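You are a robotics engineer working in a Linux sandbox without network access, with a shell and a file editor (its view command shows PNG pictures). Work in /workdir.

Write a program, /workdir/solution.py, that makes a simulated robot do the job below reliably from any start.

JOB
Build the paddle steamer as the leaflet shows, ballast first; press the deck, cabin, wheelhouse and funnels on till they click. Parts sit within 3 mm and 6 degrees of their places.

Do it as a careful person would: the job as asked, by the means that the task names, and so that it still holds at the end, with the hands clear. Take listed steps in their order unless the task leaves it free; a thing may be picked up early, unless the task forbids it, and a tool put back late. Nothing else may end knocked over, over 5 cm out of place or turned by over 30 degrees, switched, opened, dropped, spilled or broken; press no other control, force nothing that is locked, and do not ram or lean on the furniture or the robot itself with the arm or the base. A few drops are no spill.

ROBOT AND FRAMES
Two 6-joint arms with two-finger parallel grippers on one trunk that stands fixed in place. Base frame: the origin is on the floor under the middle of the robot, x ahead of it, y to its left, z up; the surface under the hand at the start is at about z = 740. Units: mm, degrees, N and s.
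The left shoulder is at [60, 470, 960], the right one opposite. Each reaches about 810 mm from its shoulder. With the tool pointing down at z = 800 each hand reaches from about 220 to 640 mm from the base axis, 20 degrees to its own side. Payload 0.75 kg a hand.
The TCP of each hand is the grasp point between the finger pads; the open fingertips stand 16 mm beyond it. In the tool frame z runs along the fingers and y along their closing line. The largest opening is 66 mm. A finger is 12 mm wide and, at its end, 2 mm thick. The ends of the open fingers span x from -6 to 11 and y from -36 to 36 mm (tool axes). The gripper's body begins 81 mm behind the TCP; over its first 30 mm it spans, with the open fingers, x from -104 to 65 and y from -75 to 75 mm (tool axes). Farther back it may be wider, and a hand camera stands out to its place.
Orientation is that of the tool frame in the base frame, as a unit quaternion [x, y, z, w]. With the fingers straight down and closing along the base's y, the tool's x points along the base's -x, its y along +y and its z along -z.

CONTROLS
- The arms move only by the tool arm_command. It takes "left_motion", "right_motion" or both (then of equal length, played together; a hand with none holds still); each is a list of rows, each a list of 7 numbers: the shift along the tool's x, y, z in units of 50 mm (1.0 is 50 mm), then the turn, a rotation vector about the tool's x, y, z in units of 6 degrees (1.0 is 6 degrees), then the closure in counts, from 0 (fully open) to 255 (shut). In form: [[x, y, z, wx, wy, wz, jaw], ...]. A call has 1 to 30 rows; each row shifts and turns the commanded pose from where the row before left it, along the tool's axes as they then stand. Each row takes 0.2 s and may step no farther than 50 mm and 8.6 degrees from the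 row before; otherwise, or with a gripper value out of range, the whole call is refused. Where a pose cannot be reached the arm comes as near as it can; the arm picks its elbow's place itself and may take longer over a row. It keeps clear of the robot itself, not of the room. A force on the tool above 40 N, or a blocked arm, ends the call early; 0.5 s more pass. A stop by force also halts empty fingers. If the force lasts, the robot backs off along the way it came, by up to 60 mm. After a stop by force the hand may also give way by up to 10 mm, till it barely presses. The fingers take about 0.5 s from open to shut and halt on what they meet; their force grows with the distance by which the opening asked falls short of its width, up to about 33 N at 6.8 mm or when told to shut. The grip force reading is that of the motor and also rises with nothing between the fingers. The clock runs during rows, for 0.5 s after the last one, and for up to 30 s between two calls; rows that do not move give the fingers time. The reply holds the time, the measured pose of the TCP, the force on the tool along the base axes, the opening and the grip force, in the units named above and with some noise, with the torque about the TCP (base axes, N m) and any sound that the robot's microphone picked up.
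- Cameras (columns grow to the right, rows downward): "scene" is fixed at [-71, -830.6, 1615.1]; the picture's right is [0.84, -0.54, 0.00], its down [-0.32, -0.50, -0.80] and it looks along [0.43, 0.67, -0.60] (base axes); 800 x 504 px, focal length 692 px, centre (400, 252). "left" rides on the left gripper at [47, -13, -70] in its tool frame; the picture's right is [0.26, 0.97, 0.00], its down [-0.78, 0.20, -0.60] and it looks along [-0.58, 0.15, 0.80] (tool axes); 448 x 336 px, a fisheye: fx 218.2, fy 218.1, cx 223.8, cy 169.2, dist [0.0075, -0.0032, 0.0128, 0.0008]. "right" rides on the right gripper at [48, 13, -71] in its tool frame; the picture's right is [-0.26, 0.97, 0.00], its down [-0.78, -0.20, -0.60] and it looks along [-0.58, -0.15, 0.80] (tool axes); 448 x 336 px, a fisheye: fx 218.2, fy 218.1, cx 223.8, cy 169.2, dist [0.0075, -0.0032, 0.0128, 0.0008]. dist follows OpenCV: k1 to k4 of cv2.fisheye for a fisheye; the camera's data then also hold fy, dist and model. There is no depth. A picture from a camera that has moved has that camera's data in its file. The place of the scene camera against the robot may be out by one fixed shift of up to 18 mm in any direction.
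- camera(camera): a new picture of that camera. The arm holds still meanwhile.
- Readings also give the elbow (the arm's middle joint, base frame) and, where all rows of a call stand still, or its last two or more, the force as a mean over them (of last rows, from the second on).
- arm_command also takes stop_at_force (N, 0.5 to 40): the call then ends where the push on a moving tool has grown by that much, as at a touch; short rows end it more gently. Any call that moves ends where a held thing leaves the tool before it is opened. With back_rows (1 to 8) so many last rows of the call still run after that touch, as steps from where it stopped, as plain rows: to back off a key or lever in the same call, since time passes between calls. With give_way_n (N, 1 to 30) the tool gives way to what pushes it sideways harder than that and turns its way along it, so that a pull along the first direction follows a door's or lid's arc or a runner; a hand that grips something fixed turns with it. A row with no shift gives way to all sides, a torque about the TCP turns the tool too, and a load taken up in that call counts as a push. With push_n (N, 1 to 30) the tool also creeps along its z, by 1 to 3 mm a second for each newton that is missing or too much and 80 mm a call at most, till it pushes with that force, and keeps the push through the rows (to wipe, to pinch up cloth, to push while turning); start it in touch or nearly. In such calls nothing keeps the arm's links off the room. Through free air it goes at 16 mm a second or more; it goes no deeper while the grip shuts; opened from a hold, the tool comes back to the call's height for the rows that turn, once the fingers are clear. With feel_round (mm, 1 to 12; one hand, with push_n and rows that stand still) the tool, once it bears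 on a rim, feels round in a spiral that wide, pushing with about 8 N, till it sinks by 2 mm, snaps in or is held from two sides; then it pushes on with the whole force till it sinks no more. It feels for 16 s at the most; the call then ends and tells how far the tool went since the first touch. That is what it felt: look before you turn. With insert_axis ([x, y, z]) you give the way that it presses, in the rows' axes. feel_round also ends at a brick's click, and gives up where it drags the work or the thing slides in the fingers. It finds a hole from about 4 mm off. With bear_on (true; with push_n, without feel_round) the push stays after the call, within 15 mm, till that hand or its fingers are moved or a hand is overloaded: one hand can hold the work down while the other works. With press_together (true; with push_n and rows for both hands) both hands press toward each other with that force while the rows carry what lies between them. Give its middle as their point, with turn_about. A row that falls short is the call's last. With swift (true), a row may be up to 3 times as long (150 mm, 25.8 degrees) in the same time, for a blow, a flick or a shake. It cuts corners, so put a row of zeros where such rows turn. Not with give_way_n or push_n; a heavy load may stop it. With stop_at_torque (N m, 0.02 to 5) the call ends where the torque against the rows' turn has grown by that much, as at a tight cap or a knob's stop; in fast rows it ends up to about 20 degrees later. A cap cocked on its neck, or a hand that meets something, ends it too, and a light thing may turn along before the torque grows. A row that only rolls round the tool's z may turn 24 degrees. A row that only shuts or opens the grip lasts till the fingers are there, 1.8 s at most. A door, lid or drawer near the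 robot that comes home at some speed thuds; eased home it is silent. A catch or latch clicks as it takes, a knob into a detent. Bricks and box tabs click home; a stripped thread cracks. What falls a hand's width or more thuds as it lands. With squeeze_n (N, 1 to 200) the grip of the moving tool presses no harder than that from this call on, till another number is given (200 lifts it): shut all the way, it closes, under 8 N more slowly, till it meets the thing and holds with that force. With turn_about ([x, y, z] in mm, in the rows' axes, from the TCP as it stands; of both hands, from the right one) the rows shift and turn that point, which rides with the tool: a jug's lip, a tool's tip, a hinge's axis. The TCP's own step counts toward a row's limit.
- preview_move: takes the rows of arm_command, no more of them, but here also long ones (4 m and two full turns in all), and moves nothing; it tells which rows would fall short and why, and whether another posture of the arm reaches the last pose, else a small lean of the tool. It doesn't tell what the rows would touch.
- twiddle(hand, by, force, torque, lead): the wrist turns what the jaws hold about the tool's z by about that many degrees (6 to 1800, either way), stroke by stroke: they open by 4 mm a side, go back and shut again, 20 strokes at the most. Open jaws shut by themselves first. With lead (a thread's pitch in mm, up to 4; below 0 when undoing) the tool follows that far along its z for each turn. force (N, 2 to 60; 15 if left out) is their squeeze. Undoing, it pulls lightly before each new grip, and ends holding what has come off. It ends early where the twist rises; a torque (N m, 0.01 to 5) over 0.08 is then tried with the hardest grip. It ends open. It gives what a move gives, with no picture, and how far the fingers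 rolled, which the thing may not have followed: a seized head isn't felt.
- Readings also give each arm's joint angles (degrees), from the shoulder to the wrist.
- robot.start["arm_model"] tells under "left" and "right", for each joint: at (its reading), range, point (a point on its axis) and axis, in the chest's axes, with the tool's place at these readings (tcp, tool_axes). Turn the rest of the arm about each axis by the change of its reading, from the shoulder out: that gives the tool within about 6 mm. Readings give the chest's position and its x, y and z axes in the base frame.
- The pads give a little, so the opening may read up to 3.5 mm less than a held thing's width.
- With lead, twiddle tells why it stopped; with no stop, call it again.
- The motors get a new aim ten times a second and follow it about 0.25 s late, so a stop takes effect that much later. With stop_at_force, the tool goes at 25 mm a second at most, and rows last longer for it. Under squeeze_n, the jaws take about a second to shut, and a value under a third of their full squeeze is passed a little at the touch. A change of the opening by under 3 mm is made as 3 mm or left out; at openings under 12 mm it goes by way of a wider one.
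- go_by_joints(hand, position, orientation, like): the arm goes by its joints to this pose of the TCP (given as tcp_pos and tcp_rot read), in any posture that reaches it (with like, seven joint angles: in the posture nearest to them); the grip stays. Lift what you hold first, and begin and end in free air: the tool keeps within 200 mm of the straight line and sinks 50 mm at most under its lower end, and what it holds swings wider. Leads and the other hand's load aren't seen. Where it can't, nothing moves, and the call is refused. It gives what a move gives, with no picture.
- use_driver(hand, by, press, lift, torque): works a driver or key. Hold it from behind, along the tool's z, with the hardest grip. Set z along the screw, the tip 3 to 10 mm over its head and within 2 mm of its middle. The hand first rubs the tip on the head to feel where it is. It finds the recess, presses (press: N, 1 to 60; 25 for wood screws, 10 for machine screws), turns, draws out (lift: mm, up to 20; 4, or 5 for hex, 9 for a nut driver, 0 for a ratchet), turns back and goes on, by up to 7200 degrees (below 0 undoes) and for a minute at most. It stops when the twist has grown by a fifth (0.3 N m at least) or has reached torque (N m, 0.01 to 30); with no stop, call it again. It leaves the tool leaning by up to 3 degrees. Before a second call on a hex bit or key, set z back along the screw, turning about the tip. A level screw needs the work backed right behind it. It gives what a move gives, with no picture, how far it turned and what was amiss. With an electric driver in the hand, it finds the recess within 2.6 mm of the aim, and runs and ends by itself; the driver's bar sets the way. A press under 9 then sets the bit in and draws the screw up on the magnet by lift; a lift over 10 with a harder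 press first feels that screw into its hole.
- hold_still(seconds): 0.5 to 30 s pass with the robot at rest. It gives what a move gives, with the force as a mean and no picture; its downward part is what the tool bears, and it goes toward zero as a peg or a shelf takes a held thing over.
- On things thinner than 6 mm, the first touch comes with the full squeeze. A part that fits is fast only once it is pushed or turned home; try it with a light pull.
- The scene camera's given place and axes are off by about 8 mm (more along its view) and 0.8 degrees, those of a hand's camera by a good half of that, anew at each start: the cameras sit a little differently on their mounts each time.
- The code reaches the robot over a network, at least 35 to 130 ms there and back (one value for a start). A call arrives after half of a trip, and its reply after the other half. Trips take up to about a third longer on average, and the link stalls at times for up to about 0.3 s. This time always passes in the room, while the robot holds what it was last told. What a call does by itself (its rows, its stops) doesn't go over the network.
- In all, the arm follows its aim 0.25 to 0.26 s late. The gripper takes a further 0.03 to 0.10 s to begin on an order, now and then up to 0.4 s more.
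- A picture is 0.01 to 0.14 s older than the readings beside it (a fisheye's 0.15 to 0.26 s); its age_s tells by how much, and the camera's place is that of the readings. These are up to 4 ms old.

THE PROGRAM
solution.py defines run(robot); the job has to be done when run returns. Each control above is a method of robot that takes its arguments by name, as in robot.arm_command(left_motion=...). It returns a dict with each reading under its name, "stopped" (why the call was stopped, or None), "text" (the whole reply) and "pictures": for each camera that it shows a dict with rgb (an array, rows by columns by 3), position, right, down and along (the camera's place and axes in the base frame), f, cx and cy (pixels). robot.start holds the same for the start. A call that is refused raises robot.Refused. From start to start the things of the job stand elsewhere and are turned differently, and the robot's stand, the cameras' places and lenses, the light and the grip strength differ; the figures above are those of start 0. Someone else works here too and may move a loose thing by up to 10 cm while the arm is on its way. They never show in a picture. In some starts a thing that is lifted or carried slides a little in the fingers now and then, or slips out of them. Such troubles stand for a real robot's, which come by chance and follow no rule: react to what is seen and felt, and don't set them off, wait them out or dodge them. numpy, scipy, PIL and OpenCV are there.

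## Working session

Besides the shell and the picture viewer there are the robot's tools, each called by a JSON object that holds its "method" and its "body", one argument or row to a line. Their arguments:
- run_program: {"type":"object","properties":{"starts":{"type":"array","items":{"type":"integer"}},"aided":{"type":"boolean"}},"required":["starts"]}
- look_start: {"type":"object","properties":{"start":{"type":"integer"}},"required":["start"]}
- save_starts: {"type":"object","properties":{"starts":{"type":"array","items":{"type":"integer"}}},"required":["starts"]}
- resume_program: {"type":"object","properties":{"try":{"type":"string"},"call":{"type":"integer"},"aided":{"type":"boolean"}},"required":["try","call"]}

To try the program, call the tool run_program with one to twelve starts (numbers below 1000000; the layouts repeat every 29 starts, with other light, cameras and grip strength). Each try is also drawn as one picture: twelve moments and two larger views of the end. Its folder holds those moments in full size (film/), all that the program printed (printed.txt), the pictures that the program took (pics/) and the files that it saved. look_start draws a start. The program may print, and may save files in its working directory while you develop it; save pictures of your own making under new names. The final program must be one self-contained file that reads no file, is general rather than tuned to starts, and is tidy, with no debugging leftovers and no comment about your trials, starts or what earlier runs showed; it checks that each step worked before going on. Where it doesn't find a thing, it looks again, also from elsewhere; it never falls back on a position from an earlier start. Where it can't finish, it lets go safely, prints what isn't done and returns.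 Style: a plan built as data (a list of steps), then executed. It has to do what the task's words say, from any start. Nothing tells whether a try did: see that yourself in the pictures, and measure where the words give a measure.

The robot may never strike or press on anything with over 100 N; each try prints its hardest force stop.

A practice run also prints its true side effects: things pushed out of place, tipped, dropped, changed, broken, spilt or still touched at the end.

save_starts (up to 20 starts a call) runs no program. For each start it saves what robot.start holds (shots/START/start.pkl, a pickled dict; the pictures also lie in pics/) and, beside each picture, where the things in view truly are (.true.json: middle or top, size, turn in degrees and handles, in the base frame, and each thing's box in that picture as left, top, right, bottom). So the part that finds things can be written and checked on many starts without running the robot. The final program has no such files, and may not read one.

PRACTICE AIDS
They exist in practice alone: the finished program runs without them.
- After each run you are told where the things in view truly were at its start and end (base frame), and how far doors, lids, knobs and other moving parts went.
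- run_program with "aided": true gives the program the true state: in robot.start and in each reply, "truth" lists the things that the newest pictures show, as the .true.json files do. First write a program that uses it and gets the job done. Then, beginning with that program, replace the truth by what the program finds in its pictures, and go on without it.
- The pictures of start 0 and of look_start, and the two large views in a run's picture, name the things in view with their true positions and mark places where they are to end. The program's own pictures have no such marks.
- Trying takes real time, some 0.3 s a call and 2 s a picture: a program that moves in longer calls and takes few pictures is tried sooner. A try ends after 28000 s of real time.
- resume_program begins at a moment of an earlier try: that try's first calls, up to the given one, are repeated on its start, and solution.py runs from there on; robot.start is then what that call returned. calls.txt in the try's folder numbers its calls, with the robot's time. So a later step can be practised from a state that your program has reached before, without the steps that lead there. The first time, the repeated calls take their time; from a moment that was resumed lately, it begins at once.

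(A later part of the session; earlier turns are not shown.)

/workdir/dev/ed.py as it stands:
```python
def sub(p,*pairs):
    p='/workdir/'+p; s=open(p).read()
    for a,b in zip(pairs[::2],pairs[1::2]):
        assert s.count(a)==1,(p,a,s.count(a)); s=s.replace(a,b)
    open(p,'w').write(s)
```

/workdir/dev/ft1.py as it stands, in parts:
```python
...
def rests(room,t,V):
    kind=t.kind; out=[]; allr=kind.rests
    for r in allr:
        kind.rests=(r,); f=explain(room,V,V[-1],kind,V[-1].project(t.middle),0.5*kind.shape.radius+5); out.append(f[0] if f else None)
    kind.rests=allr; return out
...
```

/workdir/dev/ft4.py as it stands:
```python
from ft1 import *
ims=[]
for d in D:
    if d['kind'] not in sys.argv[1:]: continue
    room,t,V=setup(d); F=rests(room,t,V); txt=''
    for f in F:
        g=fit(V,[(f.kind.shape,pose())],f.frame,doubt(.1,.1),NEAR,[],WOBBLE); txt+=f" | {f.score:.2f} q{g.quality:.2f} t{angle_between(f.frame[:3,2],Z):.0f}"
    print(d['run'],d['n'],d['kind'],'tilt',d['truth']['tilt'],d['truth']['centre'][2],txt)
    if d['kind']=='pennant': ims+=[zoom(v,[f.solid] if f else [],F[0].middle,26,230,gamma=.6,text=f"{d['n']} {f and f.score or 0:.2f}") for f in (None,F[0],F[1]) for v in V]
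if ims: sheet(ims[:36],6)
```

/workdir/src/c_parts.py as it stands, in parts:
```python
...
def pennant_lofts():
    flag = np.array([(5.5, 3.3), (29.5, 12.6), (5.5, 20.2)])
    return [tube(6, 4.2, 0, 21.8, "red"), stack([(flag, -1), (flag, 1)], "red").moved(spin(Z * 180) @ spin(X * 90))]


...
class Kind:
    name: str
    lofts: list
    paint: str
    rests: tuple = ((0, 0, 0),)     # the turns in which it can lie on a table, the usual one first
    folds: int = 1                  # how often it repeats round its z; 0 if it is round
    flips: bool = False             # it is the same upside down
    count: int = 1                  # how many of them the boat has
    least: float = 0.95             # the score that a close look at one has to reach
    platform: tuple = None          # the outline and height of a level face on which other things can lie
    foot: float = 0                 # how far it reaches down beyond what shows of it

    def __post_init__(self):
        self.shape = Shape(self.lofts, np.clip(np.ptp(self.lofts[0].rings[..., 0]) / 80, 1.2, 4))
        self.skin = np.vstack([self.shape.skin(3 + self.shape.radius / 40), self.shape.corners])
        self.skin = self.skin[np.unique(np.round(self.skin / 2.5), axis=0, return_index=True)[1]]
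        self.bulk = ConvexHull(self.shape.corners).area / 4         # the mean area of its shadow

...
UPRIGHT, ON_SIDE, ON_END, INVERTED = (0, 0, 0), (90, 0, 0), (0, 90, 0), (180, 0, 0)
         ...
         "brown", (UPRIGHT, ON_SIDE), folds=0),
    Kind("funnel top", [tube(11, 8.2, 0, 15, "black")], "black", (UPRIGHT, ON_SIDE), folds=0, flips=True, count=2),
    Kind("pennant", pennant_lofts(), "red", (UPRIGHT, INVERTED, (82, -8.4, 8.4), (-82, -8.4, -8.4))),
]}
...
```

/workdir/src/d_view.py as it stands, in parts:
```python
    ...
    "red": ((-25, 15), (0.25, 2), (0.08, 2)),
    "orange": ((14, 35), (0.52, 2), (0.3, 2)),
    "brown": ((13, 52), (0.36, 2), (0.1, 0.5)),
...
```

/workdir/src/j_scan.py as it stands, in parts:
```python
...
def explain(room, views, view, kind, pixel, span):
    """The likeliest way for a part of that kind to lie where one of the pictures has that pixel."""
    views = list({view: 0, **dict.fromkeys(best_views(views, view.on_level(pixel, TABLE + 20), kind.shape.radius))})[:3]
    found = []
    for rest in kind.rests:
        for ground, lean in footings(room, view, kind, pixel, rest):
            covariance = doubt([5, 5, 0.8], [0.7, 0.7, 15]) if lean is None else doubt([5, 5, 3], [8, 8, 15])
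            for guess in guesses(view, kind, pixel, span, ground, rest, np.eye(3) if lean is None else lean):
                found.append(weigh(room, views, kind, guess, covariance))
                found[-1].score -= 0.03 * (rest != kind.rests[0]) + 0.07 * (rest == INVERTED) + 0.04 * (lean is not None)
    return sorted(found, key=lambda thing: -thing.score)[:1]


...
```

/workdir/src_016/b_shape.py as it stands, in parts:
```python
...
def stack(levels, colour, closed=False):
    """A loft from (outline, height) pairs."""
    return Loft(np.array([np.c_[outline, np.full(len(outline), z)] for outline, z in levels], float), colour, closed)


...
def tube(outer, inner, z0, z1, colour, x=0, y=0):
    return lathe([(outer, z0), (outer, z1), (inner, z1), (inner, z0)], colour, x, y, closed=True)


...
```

View /workdir/v/m.png

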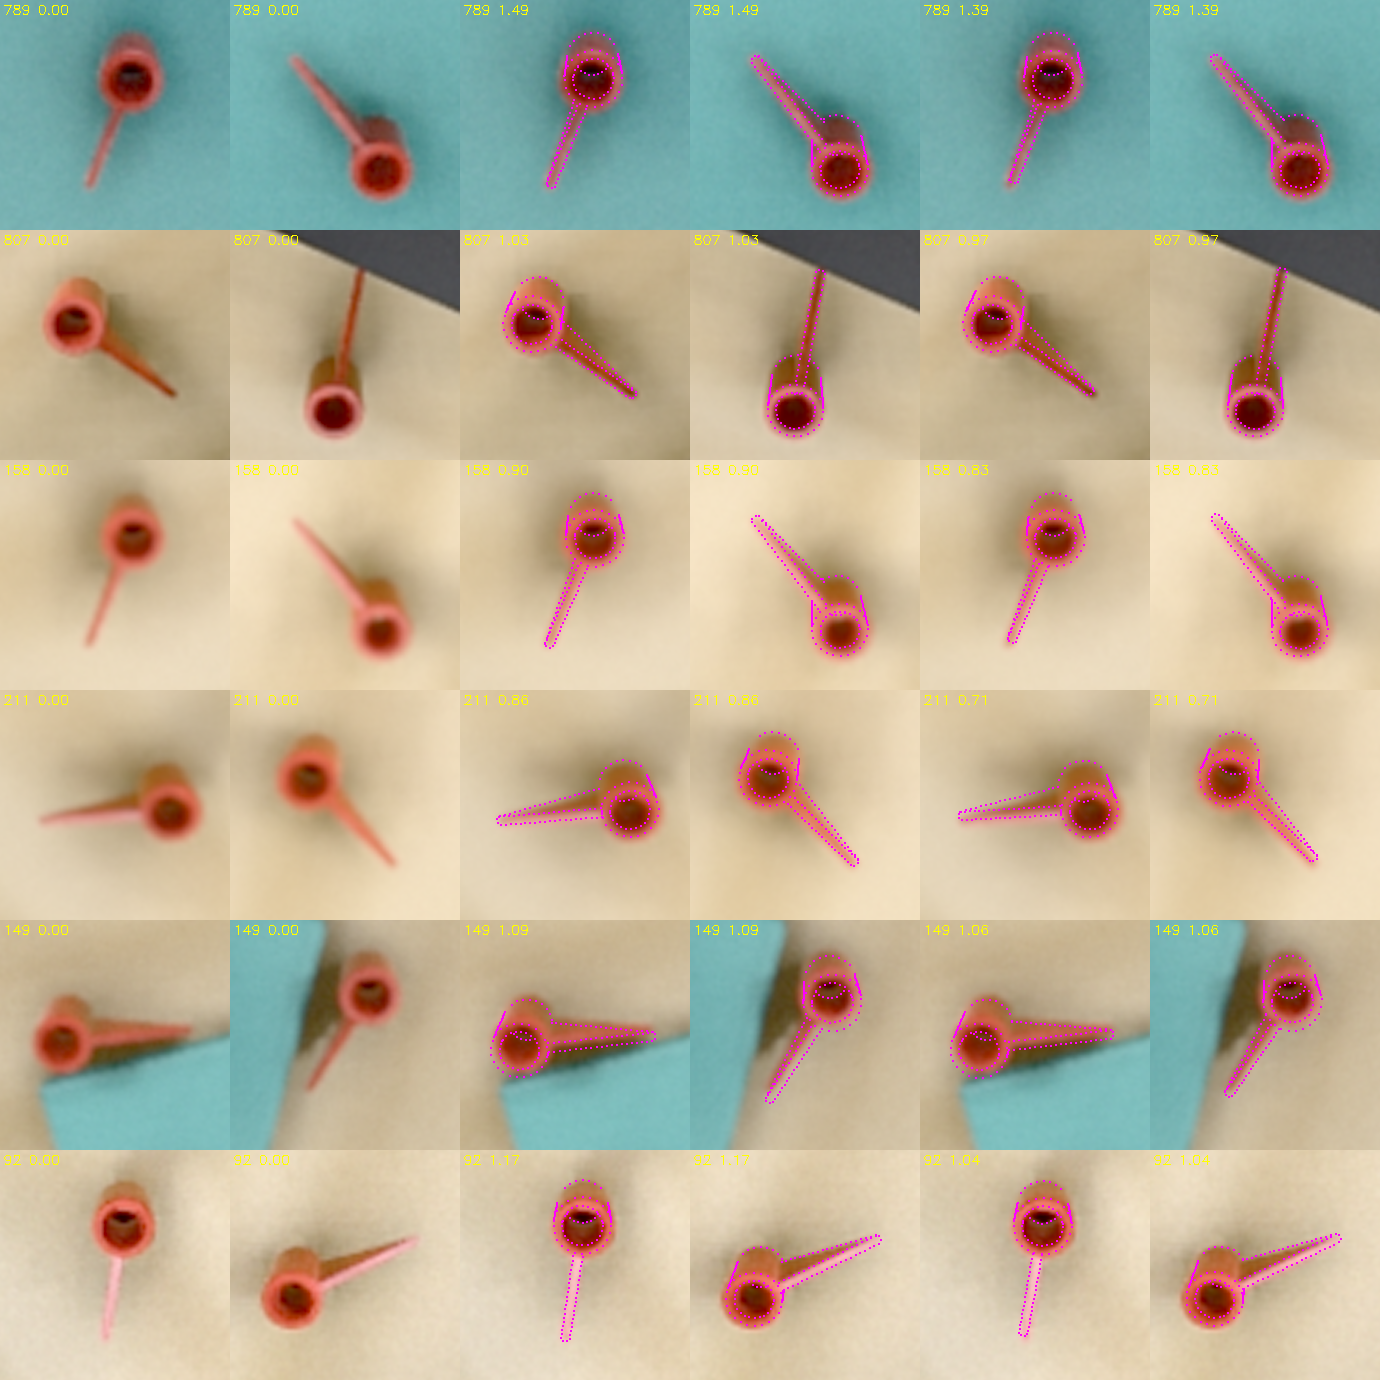

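```bash
cd /workdir/dev && cat > e1.py <<'E'
from ed import sub
sub('src/d_view.py','''    "orange":''','''    "flag": ((-25, 27), (0.27, 2), (0.08, 2)),
    "orange":''')
sub('src/c_parts.py','''[tube(6, 4.2, 0, 21.8, "red"), stack([(flag, -1), (flag, 1)], "red")''','''[tube(6, 4.2, 0, 21.8, "flag"), stack([(flag, -1), (flag, 1)], "flag")''',
'pennant_lofts(), "red", (UPRIGHT, INVERTED, (82','pennant_lofts(), "flag", (UPRIGHT, (82',
'''    platform: tuple = None ''','''    odd: float = 0.03               # by how much an unusual way of lying has to score better than the usual one
    platform: tuple = None ''',
'"black", (UPRIGHT, ON_SIDE), folds=0, flips=True, count=2)','"black", (UPRIGHT, ON_SIDE), folds=0, flips=True, count=2, odd=0.22)')
sub('src/j_scan.py','0.03 * (rest != kind.rests[0])','kind.odd * (rest != kind.rests[0])')
E
python e1.py; python ft4.py pennant; (python ft4.py barrel wheelhouse cabin > a.txt & python ft4.py funnel mast wheel lifebuoy deck > b.txt; wait); cat a.txt b.txt | cut -c5-130 | awk 'NR%2==1'
```

```text
016_start2 789 pennant tilt 0 759.0  | 1.50 q0.66 t0 | 0.67 q0.22 t82 | 0.64 q0.22 t82
017_start16 807 pennant tilt 0 751.0  | 1.39 q0.62 t0 | 0.62 q0.17 t82 | 0.61 q0.17 t82
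019_start15 158 pennant tilt 0 751.0  | 1.16 q0.42 t0 | 0.53 q0.09 t82 | 0.50 q0.09 t82
019_start15 211 pennant tilt 0 751.0  | 1.17 q0.45 t0 | 0.60 q0.14 t82 | 0.53 q0.16 t82
019_start17 149 pennant tilt 0 751.0  | 1.22 q0.46 t0 | 0.76 q0.22 t82 | 0.76 q0.20 t82
019_start5 92 pennant tilt 0 751.0  | 1.32 q0.56 t0 | 0.67 q0.18 t82 | 0.67 q0.17 t82
start10 242 barrel tilt 0 762.0  | 0.97 q0.29 t0 | 0.52 q0.08 t90
start10 305 barrel tilt 90 750.0  | 0.73 q0.20 t0 | 1.22 q0.42 t90
start10 333 barrel tilt 0 762.0  | 0.87 q0.29 t0 | 0.54 q0.10 t90
start10 353 barrel tilt 90 750.0  | 0.75 q0.19 t0 | 1.09 q0.39 t90
start14 278 barrel tilt 90 750.0  | 0.80 q0.26 t0 | 1.20 q0.47 t90
start14 319 barrel tilt 0 754.0  | 1.30 q0.50 t0 | 0.59 q0.11 t90
start14 576 wheelhouse tilt 19 760.0  | 1.41 q0.57 t19 | 0.92 q0.26 t63 | 0.78 q0.20 t85 | 1.15 q0.43 t166
start16 289 barrel tilt 0 762.0  | 1.15 q0.42 t0 | 0.51 q0.12 t90
start16 554 wheelhouse tilt 0 763.0  | 1.39 q0.53 t0 | 0.94 q0.19 t86 | 0.93 q0.20 t87 | 0.78 q0.17 t180
start2 257 barrel tilt 90 750.0  | 0.74 q0.23 t0 | 1.31 q0.51 t90
start2 312 barrel tilt 90 750.0  | 0.84 q0.29 t0 | 1.33 q0.50 t90
start2 362 barrel tilt 180 754.0  | 1.20 q0.47 t0 | 0.54 q0.11 t90
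start2 463 cabin tilt 0 762.0  | 1.63 q0.70 t0 | 0.85 q0.11 t89 | 0.92 q0.18 t92
start3 286 barrel tilt 0 762.0  | 0.97 q0.34 t0 | 0.45 q0.10 t90
start3 335 barrel tilt 180 754.0  | 1.10 q0.48 t0 | 0.61 q0.13 t90
start3 563 wheelhouse tilt 0 763.0  | 1.43 q0.56 t0 | 0.74 q0.16 t86 | 0.92 q0.20 t87 | 0.69 q0.16 t180
start8 298 barrel tilt 0 754.0  | 1.26 q0.53 t0 | 0.58 q0.14 t90
start8 508 wheelhouse tilt 0 763.0  | 1.26 q0.43 t0 | 0.76 q0.14 t86 | 0.67 q0.12 t86 | 0.69 q0.16 t180
start10 282 barrel tilt 0 762.0  | 0.92 q0.31 t0 | 0.54 q0.09 t90
start10 414 cabin tilt 11 766.0  | 1.61 q0.72 t11 | 0.80 q0.19 t91 | 0.81 q0.20 t92
start16 317 barrel tilt 0 762.0  | 1.15 q0.44 t0 | 0.48 q0.13 t90
start16 576 wheelhouse tilt 0 763.0  | 1.41 q0.55 t0 | 0.94 q0.18 t86 | 0.93 q0.21 t87 | 0.85 q0.18 t180
start10 89 barrel tilt 0 762.0  | 0.95 q0.28 t0 | 0.49 q0.08 t90
start11 76 cabin tilt 0 770.0  | 1.44 q0.57 t0 | 0.83 q0.18 t91 | 0.82 q0.13 t91
start15 94 barrel tilt 0 754.0  | 1.08 q0.33 t0 | 0.57 q0.11 t90
start15 152 barrel tilt 0 762.0  | 0.93 q0.26 t0 | 0.38 q0.06 t90
start17 92 barrel tilt 0 762.0  | 0.95 q0.28 t0 | 0.54 q0.09 t90
start20 87 barrel tilt 0 754.0  | 1.22 q0.54 t0 | 0.61 q0.21 t70
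start4 97 barrel tilt 0 754.0  | 1.26 q0.52 t0 | 0.62 q0.15 t90
start5 83 cabin tilt 0 770.0  | 1.57 q0.69 t0 | 0.89 q0.23 t90 | 0.84 q0.21 t90
start10 158 wheel tilt 3 774.0  | 1.60 q0.71 t90 | 0.85 q0.21 t30
start10 206 deck tilt 0 753.0  | 1.22 q0.47 t0
start14 190 deck tilt 0 761.0  | 1.58 q0.85 t0
start14 342 lifebuoy tilt 0 760.0  | 1.40 q0.68 t0
start14 432 funnel tilt 90 758.0  | 0.54 q0.15 t0 | 1.49 q0.67 t90 | 0.43 q0.15 t180
start14 473 funnel tilt 0 763.0  | 1.49 q0.59 t0 | 0.54 q0.11 t90 | 0.88 q0.26 t180
start14 631 mast tilt 0 796.0  | 1.43 q0.62 t0 | 0.31 q0.08 t90
start14 649 mast tilt 0 796.0  | 1.34 q0.58 t0 | 0.30 q0.07 t90
start14 676 mast tilt 0 796.0  | 1.43 q0.62 t0 | 0.34 q0.08 t90
start14 778 mast tilt 0 796.0  | 1.43 q0.62 t0 | 0.29 q0.08 t90
start16 207 deck tilt 0 761.0  | 1.64 q0.90 t0
start16 312 lifebuoy tilt 0 760.0  | 1.30 q0.62 t0
start16 407 funnel tilt 90 758.0  | 0.29 q0.07 t0 | 1.33 q0.63 t90 | 0.08 q0.04 t180
start16 449 funnel tilt 0 763.0  | 1.35 q0.52 t0 | 0.45 q0.08 t90 | 0.91 q0.26 t180
start16 499 funnel tilt 90 750.0  | 0.44 q0.11 t0 | 1.13 q0.49 t90 | 0.39 q0.10 t180
start16 692 mast tilt 0 796.0  | 1.36 q0.60 t0 | 0.30 q0.06 t90
start2 201 deck tilt 0 761.0  | 1.60 q0.88 t0
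start2 386 lifebuoy tilt 0 760.0  | 1.35 q0.66 t0
start2 501 funnel tilt 90 758.0  | 0.67 q0.21 t0 | 1.66 q0.75 t90 | 0.36 q0.13 t180
start2 570 funnel tilt 90 758.0  | 0.60 q0.17 t0 | 1.58 q0.68 t90 | 0.49 q0.17 t180
start2 613 funnel tilt 0 763.0  | 1.44 q0.58 t0 | 0.50 q0.17 t90 | 0.92 q0.31 t180
start2 692 mast tilt 0 796.0  | 1.42 q0.61 t0 | 0.35 q0.09 t90
start3 192 wheel tilt 3 774.0  | 1.61 q0.69 t90 | 0.85 q0.17 t30
start3 239 deck tilt 0 753.0  | 1.15 q0.41 t0
start3 385 lifebuoy tilt 0 760.0  | 1.29 q0.65 t0
start3 479 funnel tilt 90 750.0  | 0.58 q0.17 t0 | 1.44 q0.63 t90 | 0.25 q0.10 t180
start3 530 funnel tilt 0 771.0  | 1.28 q0.49 t0 | 0.71 q0.17 t90 | 1.00 q0.33 t180
start3 616 mast tilt 0 796.0  | 1.35 q0.57 t0 | 0.31 q0.07 t90
start3 637 mast tilt 0 796.0  | 1.37 q0.59 t0 | 0.28 q0.08 t90
start3 755 mast tilt 0 796.0  | 1.33 q0.57 t0 | 0.33 q0.07 t90
start8 198 deck tilt 0 761.0  | 1.59 q0.86 t1
start8 322 lifebuoy tilt 0 760.0  | 1.38 q0.67 t0
start8 416 funnel tilt 90 750.0  | 0.62 q0.15 t0 | 1.53 q0.62 t90 | 0.39 q0.12 t180
start8 452 funnel tilt 0 763.0  | 1.48 q0.57 t0 | 0.57 q0.11 t90 | 0.72 q0.20 t180
start8 602 mast tilt 0 796.0  | 1.42 q0.62 t0 | 0.32 q0.08 t90
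start8 653 mast tilt 8 796.0  | 0.93 q0.35 t1 | 0.23 q0.05 t90
start10 156 wheel tilt 3 774.0  | 1.60 q0.70 t90 | 0.84 q0.18 t30
start10 204 deck tilt 0 753.0  | 1.22 q0.47 t0
start10 383 lifebuoy tilt 0 760.0  | 1.20 q0.62 t0
start10 462 funnel tilt 90 758.0  | 0.50 q0.10 t0 | 1.42 q0.62 t90 | 0.50 q0.12 t180
start16 227 deck tilt 0 761.0  | 1.65 q0.91 t0
start16 342 lifebuoy tilt 0 760.0  | 1.31 q0.63 t0
start16 436 funnel tilt 90 758.0  | 0.29 q0.06 t0 | 1.31 q0.62 t90 | 0.05 q0.04 t180
start16 477 funnel tilt 0 763.0  | 1.35 q0.51 t0 | 0.54 q0.09 t90 | 0.91 q0.26 t180
start16 526 funnel tilt 90 750.0  | 0.39 q0.07 t0 | 1.25 q0.55 t90 | 0.22 q0.07 t180
start16 634 mast tilt 0 796.0  | 1.36 q0.58 t0 | 0.29 q0.06 t90
start10 83 lifebuoy tilt 0 760.0  | 1.22 q0.60 t0
start13 83 funnel tilt 90 758.0  | 0.55 q0.18 t0 | 1.22 q0.65 t90 | 0.41 q0.15 t180
start15 76 lifebuoy tilt 0 760.0  | 1.26 q0.59 t0
start17 74 lifebuoy tilt 0 760.0  | 1.25 q0.62 t0
start20 75 lifebuoy tilt 0 760.0  | 1.35 q0.65 t0
start4 91 funnel tilt 104 753.0  | 0.37 q0.14 t0 | 1.44 q0.69 t105 | 0.26 q0.11 t180
start9 130 mast tilt 0 796.0  | 1.35 q0.57 t0 | 0.28 q0.06 t90
```

```bash
cd /workdir && ls && cat stop.txt; wc -l src/*.py; cat build.py
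```

```text
allt.pkl
build.py
dev
mont.py
pics
runs
shots
solution.py
src
src_016
start0
stop.txt
tab.py
v
hull
    91 src/a_geom.py
   109 src/b_shape.py
   148 src/c_parts.py
   252 src/d_view.py
    69 src/e_fit.py
    58 src/f_search.py
   204 src/g_arm.py
   128 src/h_room.py
   137 src/j_scan.py
    75 src/k_ways.py
   164 src/l_survey.py
   184 src/m_grips.py
    48 src/n_plan.py
   398 src/o_build.py
  2065 total
import glob,sys
src='\n\n'.join(open(f).read().strip('\n')+'\n' for f in sorted(glob.glob('/workdir/src/[a-z]_*.py')))
if not sys.argv[1:]: src=''.join(l for l in src.splitlines(True) if not l.rstrip().endswith('# DEV'))
for extra in sys.argv[1:]: src+='\n\n'+open(f'/workdir/dev/{extra}.py').read()
compile(src,'solution.py','exec')
open('/workdir/solution.py','w').write(src)
```

```bash
cd /workdir && cat src/a_geom.py src/b_shape.py src/c_parts.py
```

```text
"""Builds the toy paddle steamer with two arms and their hand cameras.

Parts are found by colour, located by fitting 3D models to the edges in the pictures,
and fitted together under visual control. Lengths are in mm, angles in degrees.
"""
import itertools
from contextlib import suppress
from dataclasses import dataclass, field, replace

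import cv2
import numpy as np
from scipy.ndimage import binary_fill_holes
from scipy.optimize import least_squares
from scipy.spatial import ConvexHull, cKDTree
from scipy.spatial.transform import Rotation

# ---------------------------------------------------------------- poses (4 x 4 matrices)

X, Y, Z = np.eye(3)


def unit(v):
    v = np.asarray(v, float)
    return v / (np.linalg.norm(v, axis=-1, keepdims=True) + 1e-12)


def turn(vector):
    """Rotation matrix of a rotation vector in degrees."""
    return cv2.Rodrigues(np.radians(np.asarray(vector, float)))[0]


def turns(axis, angles):
    """Rotation matrices about one unit axis, for an array of angles."""
    cross, angles = np.cross(np.eye(3), axis), np.radians(angles)[..., None, None]
    return np.eye(3) + np.sin(angles) * cross + (1 - np.cos(angles)) * (cross @ cross)


def turn_vector(matrix):
    return Rotation.from_matrix(matrix[..., :3, :3]).as_rotvec(degrees=True)


def pose(position=(0, 0, 0), rotation=np.eye(3)):
    result = np.zeros(np.broadcast_shapes(np.shape(position)[:-1], np.shape(rotation)[:-2]) + (4, 4))
    result[..., :3, :3], result[..., :3, 3], result[..., 3, 3] = rotation, position, 1
    return result


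def spin(vector):
    return pose(rotation=turn(vector))


def inverse(frame):
    return np.linalg.inv(frame)


def apply(frame, points):
    """The points as the frame places them; for a stack of frames, one set of points each."""
    origin = frame[:3, 3] if frame.ndim == 2 else frame[..., None, :3, 3]
    return np.asarray(points, float) @ frame[..., :3, :3].swapaxes(-1, -2) + origin


def shifted(frame, shift):
    return pose(frame[..., :3, 3] + shift, frame[..., :3, :3])


def nudged(frame, change):
    """The frame shifted by change[:3] and turned about its own origin by change[3:], in the outer axes."""
    return pose(frame[:3, 3] + change[:3], turn(change[3:]) @ frame[:3, :3])


def difference(frame, reference):
    """The change for which nudged(reference, change) is the frame."""
    return np.concatenate([(frame - reference)[..., :3, 3], turn_vector(frame @ inverse(reference))], -1)


def angle_between(a, b):
    return np.degrees(np.arccos(np.clip((unit(a) * unit(b)).sum(-1), -1, 1)))


def swing(a, b):
    """The shortest rotation that takes direction a to direction b."""
    axis = np.cross(a, b)
    if np.linalg.norm(axis) < 1e-9:
        axis = np.cross(a, X if abs(unit(a)[0]) < 0.9 else Y)
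    return turn(unit(axis) * angle_between(a, b))


def heading(vector):
    return np.degrees(np.arctan2(vector[1], vector[0]))


# ---------------------------------------------------------------- shapes


@dataclass
class Loft:
    """A solid skinned over closed rings of points, from bottom to top, each ring anticlockwise."""
    rings: np.ndarray
    colour: object          # a name, or a function of the band and the sector
    closed: bool = False    # the last ring joins the first, as in a tube

    def moved(self, frame):
        return Loft(apply(frame, self.rings), self.colour, self.closed)

    def faces(self):
        """Yields the corners (as indices into the rings' points) and the colour of each quadrilateral."""
        count, size = self.rings.shape[:2]
        paint = self.colour if callable(self.colour) else lambda band, sector: self.colour
        for band in range(count if self.closed else count - 1):
            low, high = band * size, (band + 1) % count * size
            for i in range(size):
                j = (i + 1) % size
                yield (low + i, low + j, high + j, high + i), paint(band, i)
        if not self.closed:
            for i in range(1, size - 1, 2):
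                fan = np.array([0, i, i + 1, min(i + 2, size - 1)])
                yield tuple(fan[::-1]), paint(0, 0)
                yield tuple(fan + (count - 1) * size), paint(count - 2, 0)


def stack(levels, colour, closed=False):
    """A loft from (outline, height) pairs."""
    return Loft(np.array([np.c_[outline, np.full(len(outline), z)] for outline, z in levels], float), colour, closed)


def rectangle(length, width, x=0, y=0):
    return np.array([[1, 1], [-1, 1], [-1, -1], [1, -1]]) * [length / 2, width / 2] + [x, y]


def block(length, width, z0, z1, colour, x=0, y=0):
    outline = rectangle(length, width, x, y)
    return stack([(outline, z0), (outline, z1)], colour)


def lathe(profile, colour, x=0, y=0, closed=False, sides=24):
    """A round solid from (radius, height) pairs."""
    angles = np.arange(sides) * 2 * np.pi / sides
    circle = np.c_[np.cos(angles), np.sin(angles)] * (1 + (np.pi / sides) ** 2 / 4)
    return stack([(circle * radius + [x, y], z) for radius, z in profile], colour, closed)


def tube(outer, inner, z0, z1, colour, x=0, y=0):
    return lathe([(outer, z0), (outer, z1), (inner, z1), (inner, z0)], colour, x, y, closed=True)


def inset(outline, distance):
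    along = unit(np.roll(outline, -1, 0) - outline)
    after = np.c_[-along[:, 1], along[:, 0]]
    before = np.roll(after, 1, 0)
    return outline + distance * (before + after) / (1 + (before * after).sum(1, keepdims=True))


class Shape:
    """The faces of some lofts, and points along every edge that can show in a picture."""

    def __init__(self, lofts, spacing=1.5):
        self.lofts = lofts
        quads, colours, edges, offset = [], [], {}, 0
        for loft in lofts:
            for corners, colour in loft.faces():
                corners = [offset + corner for corner in corners]
                for a, b in zip(corners, corners[1:] + corners[:1]):
                    if a != b:
                        edges.setdefault((min(a, b), max(a, b)), []).append(len(quads))
                quads.append(corners)
                colours.append(colour)
            offset += loft.rings.shape[0] * loft.rings.shape[1]
        self.corners = np.vstack([loft.rings.reshape(-1, 3) for loft in lofts])
        self.quad_corners = np.array(quads)
        self.quads = self.corners[self.quad_corners]
        self.colours = np.array(colours)
        diagonals = np.cross(self.quads[:, 2] - self.quads[:, 0], self.quads[:, 3] - self.quads[:, 1])
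        self.normals, self.areas = unit(diagonals), np.linalg.norm(diagonals, axis=1) / 2
        self.middle = (self.corners.min(0) + self.corners.max(0)) / 2
        self.radius = np.linalg.norm(self.corners - self.middle, axis=1).max()

        ends, sides = np.array(list(edges)), np.array(list(edges.values()))
        bend = (self.normals[sides[:, 0]] * self.normals[sides[:, 1]]).sum(1)
        painted = self.colours[sides[:, 0]] != self.colours[sides[:, 1]]
        run = self.corners[ends[:, 1]] - self.corners[ends[:, 0]]
        length = np.linalg.norm(run, axis=1)
        count = np.where((bend < 0.9999) | painted, np.maximum(1, np.round(length / spacing)), 0).astype(int)
        edge = np.repeat(np.arange(len(ends)), count)
        self.fraction = (np.concatenate([np.arange(n) for n in count]) + 0.5) / count[edge]
        self.ends, self.sides = ends[edge], sides[edge]
        self.points = self.corners[self.ends[:, 0]] + run[edge] * self.fraction[:, None]
        self.steps = run[edge] / count[edge, None]
        self.painted = painted[edge]
        self.sharp = (bend[edge] < 0.6) | self.painted

    def skin(self, spacing):
        """Points spread over the faces."""
        points = []
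        for a, b, c, d in self.quads:
            nu = int(max(np.linalg.norm(b - a), np.linalg.norm(c - d)) / spacing) + 1
            nv = int(max(np.linalg.norm(d - a), np.linalg.norm(c - b)) / spacing) + 1
            u, v = np.arange(nu)[:, None, None] / nu, np.arange(nv)[None, :, None] / nv
            points.append(((a + (b - a) * u) * (1 - v) + (d + (c - d) * u) * v).reshape(-1, 3))
        return np.vstack(points)

# ---------------------------------------------------------------- the parts
# Every part has its own axes: x toward the bow, z up from its foot (the deck's from its top face).

HALF_OUTLINE = [(107, 7), (90, 23.6), (69, 36), (45, 43.5), (19, 46), (-107, 46)]
OUTLINE = np.array(HALF_OUTLINE + [(x, -y) for x, y in HALF_OUTLINE[::-1]], float)
BALLAST_BAYS = (-63, 10)
AXLE = (-141, 0, 29.6)
RIM, FLOOR, DECK, ROOF = 34.1, 3.2, 37.1, 29.2
BOARD, STAND = 8, 7     # the heights of the boards on the table, and of a lifebuoy's stand on them
BLOCK = 20.1            # the side of a ballast block; it is truly 20 wide and 21 high


def decal(outline, paint, normal, at):
    return stack([(outline, -0.3), (outline, 0.05)], paint).moved(pose(at, np.c_[np.cross(Z, normal), Z, normal]))


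def hull_lofts():
    inner = inset(OUTLINE, 3.5)
    lofts = [stack([(OUTLINE * [0.955, 0.85], 0), (OUTLINE, 22), (OUTLINE, RIM), (inner, RIM), (inset(OUTLINE, 4.1), FLOOR)], "red")]
    for x in BALLAST_BAYS:
        outer, inner = rectangle(36.2, 26.2, x), rectangle(32.4, 22.4, x)
        lofts.append(stack([(outer, FLOOR), (outer, 9), (inner, 9), (inner, FLOOR)], "red", closed=True))
    profile = [(-155, 41), (-148.1, 41), (-144.8, 35), (-144.7, 27), (-137.3, 27), (-137.2, 35), (-133.9, 41),
               (-127.1, 41), (-121.1, 27), (-107, 27)]
    for y in (33, -33):
        rings = [[(x, y + 2.85, z), (x, y - 2.85, z), (x, y - 2.85, 13), (x, y + 2.85, 13)] for x, z in profile]
        lofts.append(Loft(np.array(rings), "red"))
    return lofts


def deck_lofts():
    lofts = [stack([(OUTLINE, -3), (OUTLINE, 0)], "tan"), block(80.3, 38.3, 0, 16, "tan", -24), tube(8.1, 5.7, 0, 16, "tan", 78)]
    for side in (1, -1):
        lofts.append(lathe([(4.3, 0), (4.3, 14.3), (3, 16.2)], "tan", -88, 24 * side, sides=16))
        lofts.append(tube(13, 11.2, 0, 6.6, "tan", 44, 22 * side))
    return lofts


def cabin_lofts():
    lofts = [block(88, 45.5, 0, ROOF, "white"), block(20.3, 28.3, ROOF, 38.5, "white", 28.3)]
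    lofts += [lathe([(6.35, ROOF), (6.35, 42.2), (5.15, 44)], "white", x) for x in (-31.2, -4)]
    porthole = lathe([(4.5, 0)], "glass", sides=12).rings[0, :, :2]
    return lofts + [decal(porthole, "glass", side * Y, (k * 22.1, side * 22.75, 13.8))
                    for side in (1, -1) for k in (-1.5, -0.5, 0.5, 1.5)]


def wheelhouse_lofts():
    lofts = [block(27.4, 35.5, 0, 27, "blue"), block(31, 39, 27, 30, "blue")]
    for side in (1, -1):
        lofts.append(decal(rectangle(19.9, 10.6), "pane", side * Y, (0, side * 17.75, 15.6)))
        lofts += [decal(rectangle(12.4, 10.6), "pane", side * X, (side * 13.7, y, 15.6)) for y in (9.2, -9.2)]
    return lofts


def wheel_lofts():
    """The wheel's z is its axle, and its origin the middle."""
    lofts = [lathe([(25.2, -22), (25.2, 22)], "yellow"), lathe([(2.6, -39.2), (2.6, 39.2)], "steel", sides=12)]
    for low, high, radius, sides in ((22, 25.3, 26, 36), (25.3, 28.7, 5.8, 12)):
        lofts += [lathe([(radius, z0), (radius, z1)], "yellow", sides=sides) for z0, z1 in ((low, high), (-high, -low))]
    return lofts


def lifebuoy_lofts():
    profile = [(10.3 + 4.7 * np.sin(angle), 4.9 - 4.9 * np.cos(angle)) for angle in np.arange(12) * np.pi / 6]
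    return [lathe(profile, "buoy", closed=True)]


def pennant_lofts():
    flag = np.array([(5.5, 3.3), (29.5, 12.6), (5.5, 20.2)])
    return [tube(6, 4.2, 0, 21.8, "flag"), stack([(flag, -1), (flag, 1)], "flag").moved(spin(Z * 180) @ spin(X * 90))]


# Levels of a finger along the tool's z: z, its x from and to, and its y from and to beyond half the opening.
FINGER = np.array([
    [-81, -20, 18.5, 8.1, 27.2], [-58.7, -19.5, 18.6, 8, 27.1], [-55.5, -26.1, 24.4, 7.6, 26.9],
    [-50.2, -26.5, 27.2, 7, 26.4], [-45.2, -24.2, 26.7, 6.3, 25.9], [-35.1, -20.4, 18.4, 5.2, 24.6],
    [-10, -11.4, 13.3, 2.75, 13.9], [16, -1.5, 8.4, -0.1, 1.7]])


def fingers(opening, spare=0.0):
    levels = FINGER + np.array([0, -spare, spare, opening / 2 - spare, opening / 2 + spare])
    return Shape([Loft(np.array([[(x1, s * y1, z), (x0, s * y1, z), (x0, s * y0, z), (x1, s * y0, z)][::s]
                                 for z, x0, x1, y0, y1 in levels]), "finger") for s in (1, -1)], 2)


@dataclass
class Kind:
    name: str
    lofts: list
    paint: str
    rests: tuple = ((0, 0, 0),)     # the turns in which it can lie on a table, the usual one first
    folds: int = 1                  # how often it repeats round its z; 0 if it is round
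    flips: bool = False             # it is the same upside down
    count: int = 1                  # how many of them the boat has
    least: float = 0.95             # the score that a close look at one has to reach
    odd: float = 0.03               # by how much an unusual way of lying has to score better than the usual one
    platform: tuple = None          # the outline and height of a level face on which other things can lie
    foot: float = 0                 # how far it reaches down beyond what shows of it

    def __post_init__(self):
        self.shape = Shape(self.lofts, np.clip(np.ptp(self.lofts[0].rings[..., 0]) / 80, 1.2, 4))
        self.skin = np.vstack([self.shape.skin(3 + self.shape.radius / 40), self.shape.corners])
        self.skin = self.skin[np.unique(np.round(self.skin / 2.5), axis=0, return_index=True)[1]]
        self.bulk = ConvexHull(self.shape.corners).area / 4         # the mean area of its shadow

    def lowest(self, frame):
        return apply(frame, self.shape.corners)[:, 2].min() - self.foot

    def middle(self, frame):
        return apply(frame, self.shape.middle)

    def resting(self, rotation, spot):
        """Its pose in that attitude, with its middle over the spot and its lowest point at the spot's height."""
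        frame = pose(rotation=rotation)
        return shifted(frame, spot - np.r_[self.middle(frame)[:2], self.lowest(frame)])

    def twins(self, steps=24):
        """The turns that leave it looking the same."""
        count, middle = self.folds or steps, pose(self.shape.middle * Z)
        return np.array([spin(Z * 360 * k / count) @ middle @ spin(X * flip) @ inverse(middle)
                         for flip in (0, 180)[:1 + self.flips] for k in range(count)])


UPRIGHT, ON_SIDE, ON_END, INVERTED = (0, 0, 0), (90, 0, 0), (0, 90, 0), (180, 0, 0)
KINDS = {kind.name: kind for kind in [
    Kind("board", [block(260, 320, 0, BOARD, "teal")], "teal", folds=2, platform=(rectangle(260, 320), BOARD)),
    Kind("leaflet", [block(1.5, 420, 0, 297, "white").moved(spin(Y * 27))], "white"),
    Kind("stand", [lathe([(14, -STAND), (14, 0), (4.5, 0), (4.5, 14)], "teal")], "teal"),
    Kind("hull", hull_lofts(), "red", platform=(inset(OUTLINE, 4), FLOOR)),
    Kind("ballast", [block(29.8, BLOCK, 0, BLOCK, "steel")], "steel", (UPRIGHT, ON_SIDE, ON_END), folds=2, flips=True, count=2),
    Kind("wheel", wheel_lofts(), "yellow", (ON_SIDE, (30, 0, 0)), folds=0, flips=True),
    Kind("deck", deck_lofts(), "tan", least=1.05, platform=(OUTLINE, 0), foot=7),
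    Kind("barrel", [lathe([(8.95, 0), (10.1, 8.7), (10.1, 10.9), (10.1, 17.1), (10.1, 19.3), (8.95, 28)],
                          lambda band, sector: "hoop" if band in (1, 3) else "green")],
         "green", (UPRIGHT, ON_SIDE), folds=0, flips=True, count=2),
    Kind("lifebuoy", lifebuoy_lofts(), "buoy", folds=0, flips=True, count=2),
    Kind("cabin", cabin_lofts(), "white", (UPRIGHT, ON_SIDE, (-90, 0, 0)), least=1.2,
         platform=(rectangle(88, 45.5), ROOF)),
    Kind("funnel", [lathe([(7.4, 15), (7.4, 0), (10, 0), (10, 35.6), (6.7, 35.6), (6.7, 43.5), (5.25, 46)], "yellow")],
         "yellow", (UPRIGHT, ON_SIDE, INVERTED), folds=0, count=2),
    Kind("wheelhouse", wheelhouse_lofts(), "blue", (UPRIGHT, (86, 0, 0), (0, 86, 0), INVERTED), folds=2),
    Kind("mast", [lathe([(4.5, 0), (4.5, 16), (6, 16), (6, 70.3), (2.9, 70.3), (2.9, 94.5), (1.9, 96)], "brown")],
         "brown", (UPRIGHT, ON_SIDE), folds=0),
    Kind("funnel top", [tube(11, 8.2, 0, 15, "black")], "black", (UPRIGHT, ON_SIDE), folds=0, flips=True, count=2, odd=0.22),
    Kind("pennant", pennant_lofts(), "flag", (UPRIGHT, (82, -8.4, 8.4), (-82, -8.4, -8.4))),
]}
QUARTER_ROLL = pose(Z * BLOCK / 2) @ spin(X * 90) @ pose(-Z * BLOCK / 2)    # turns a ballast block on its side
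```

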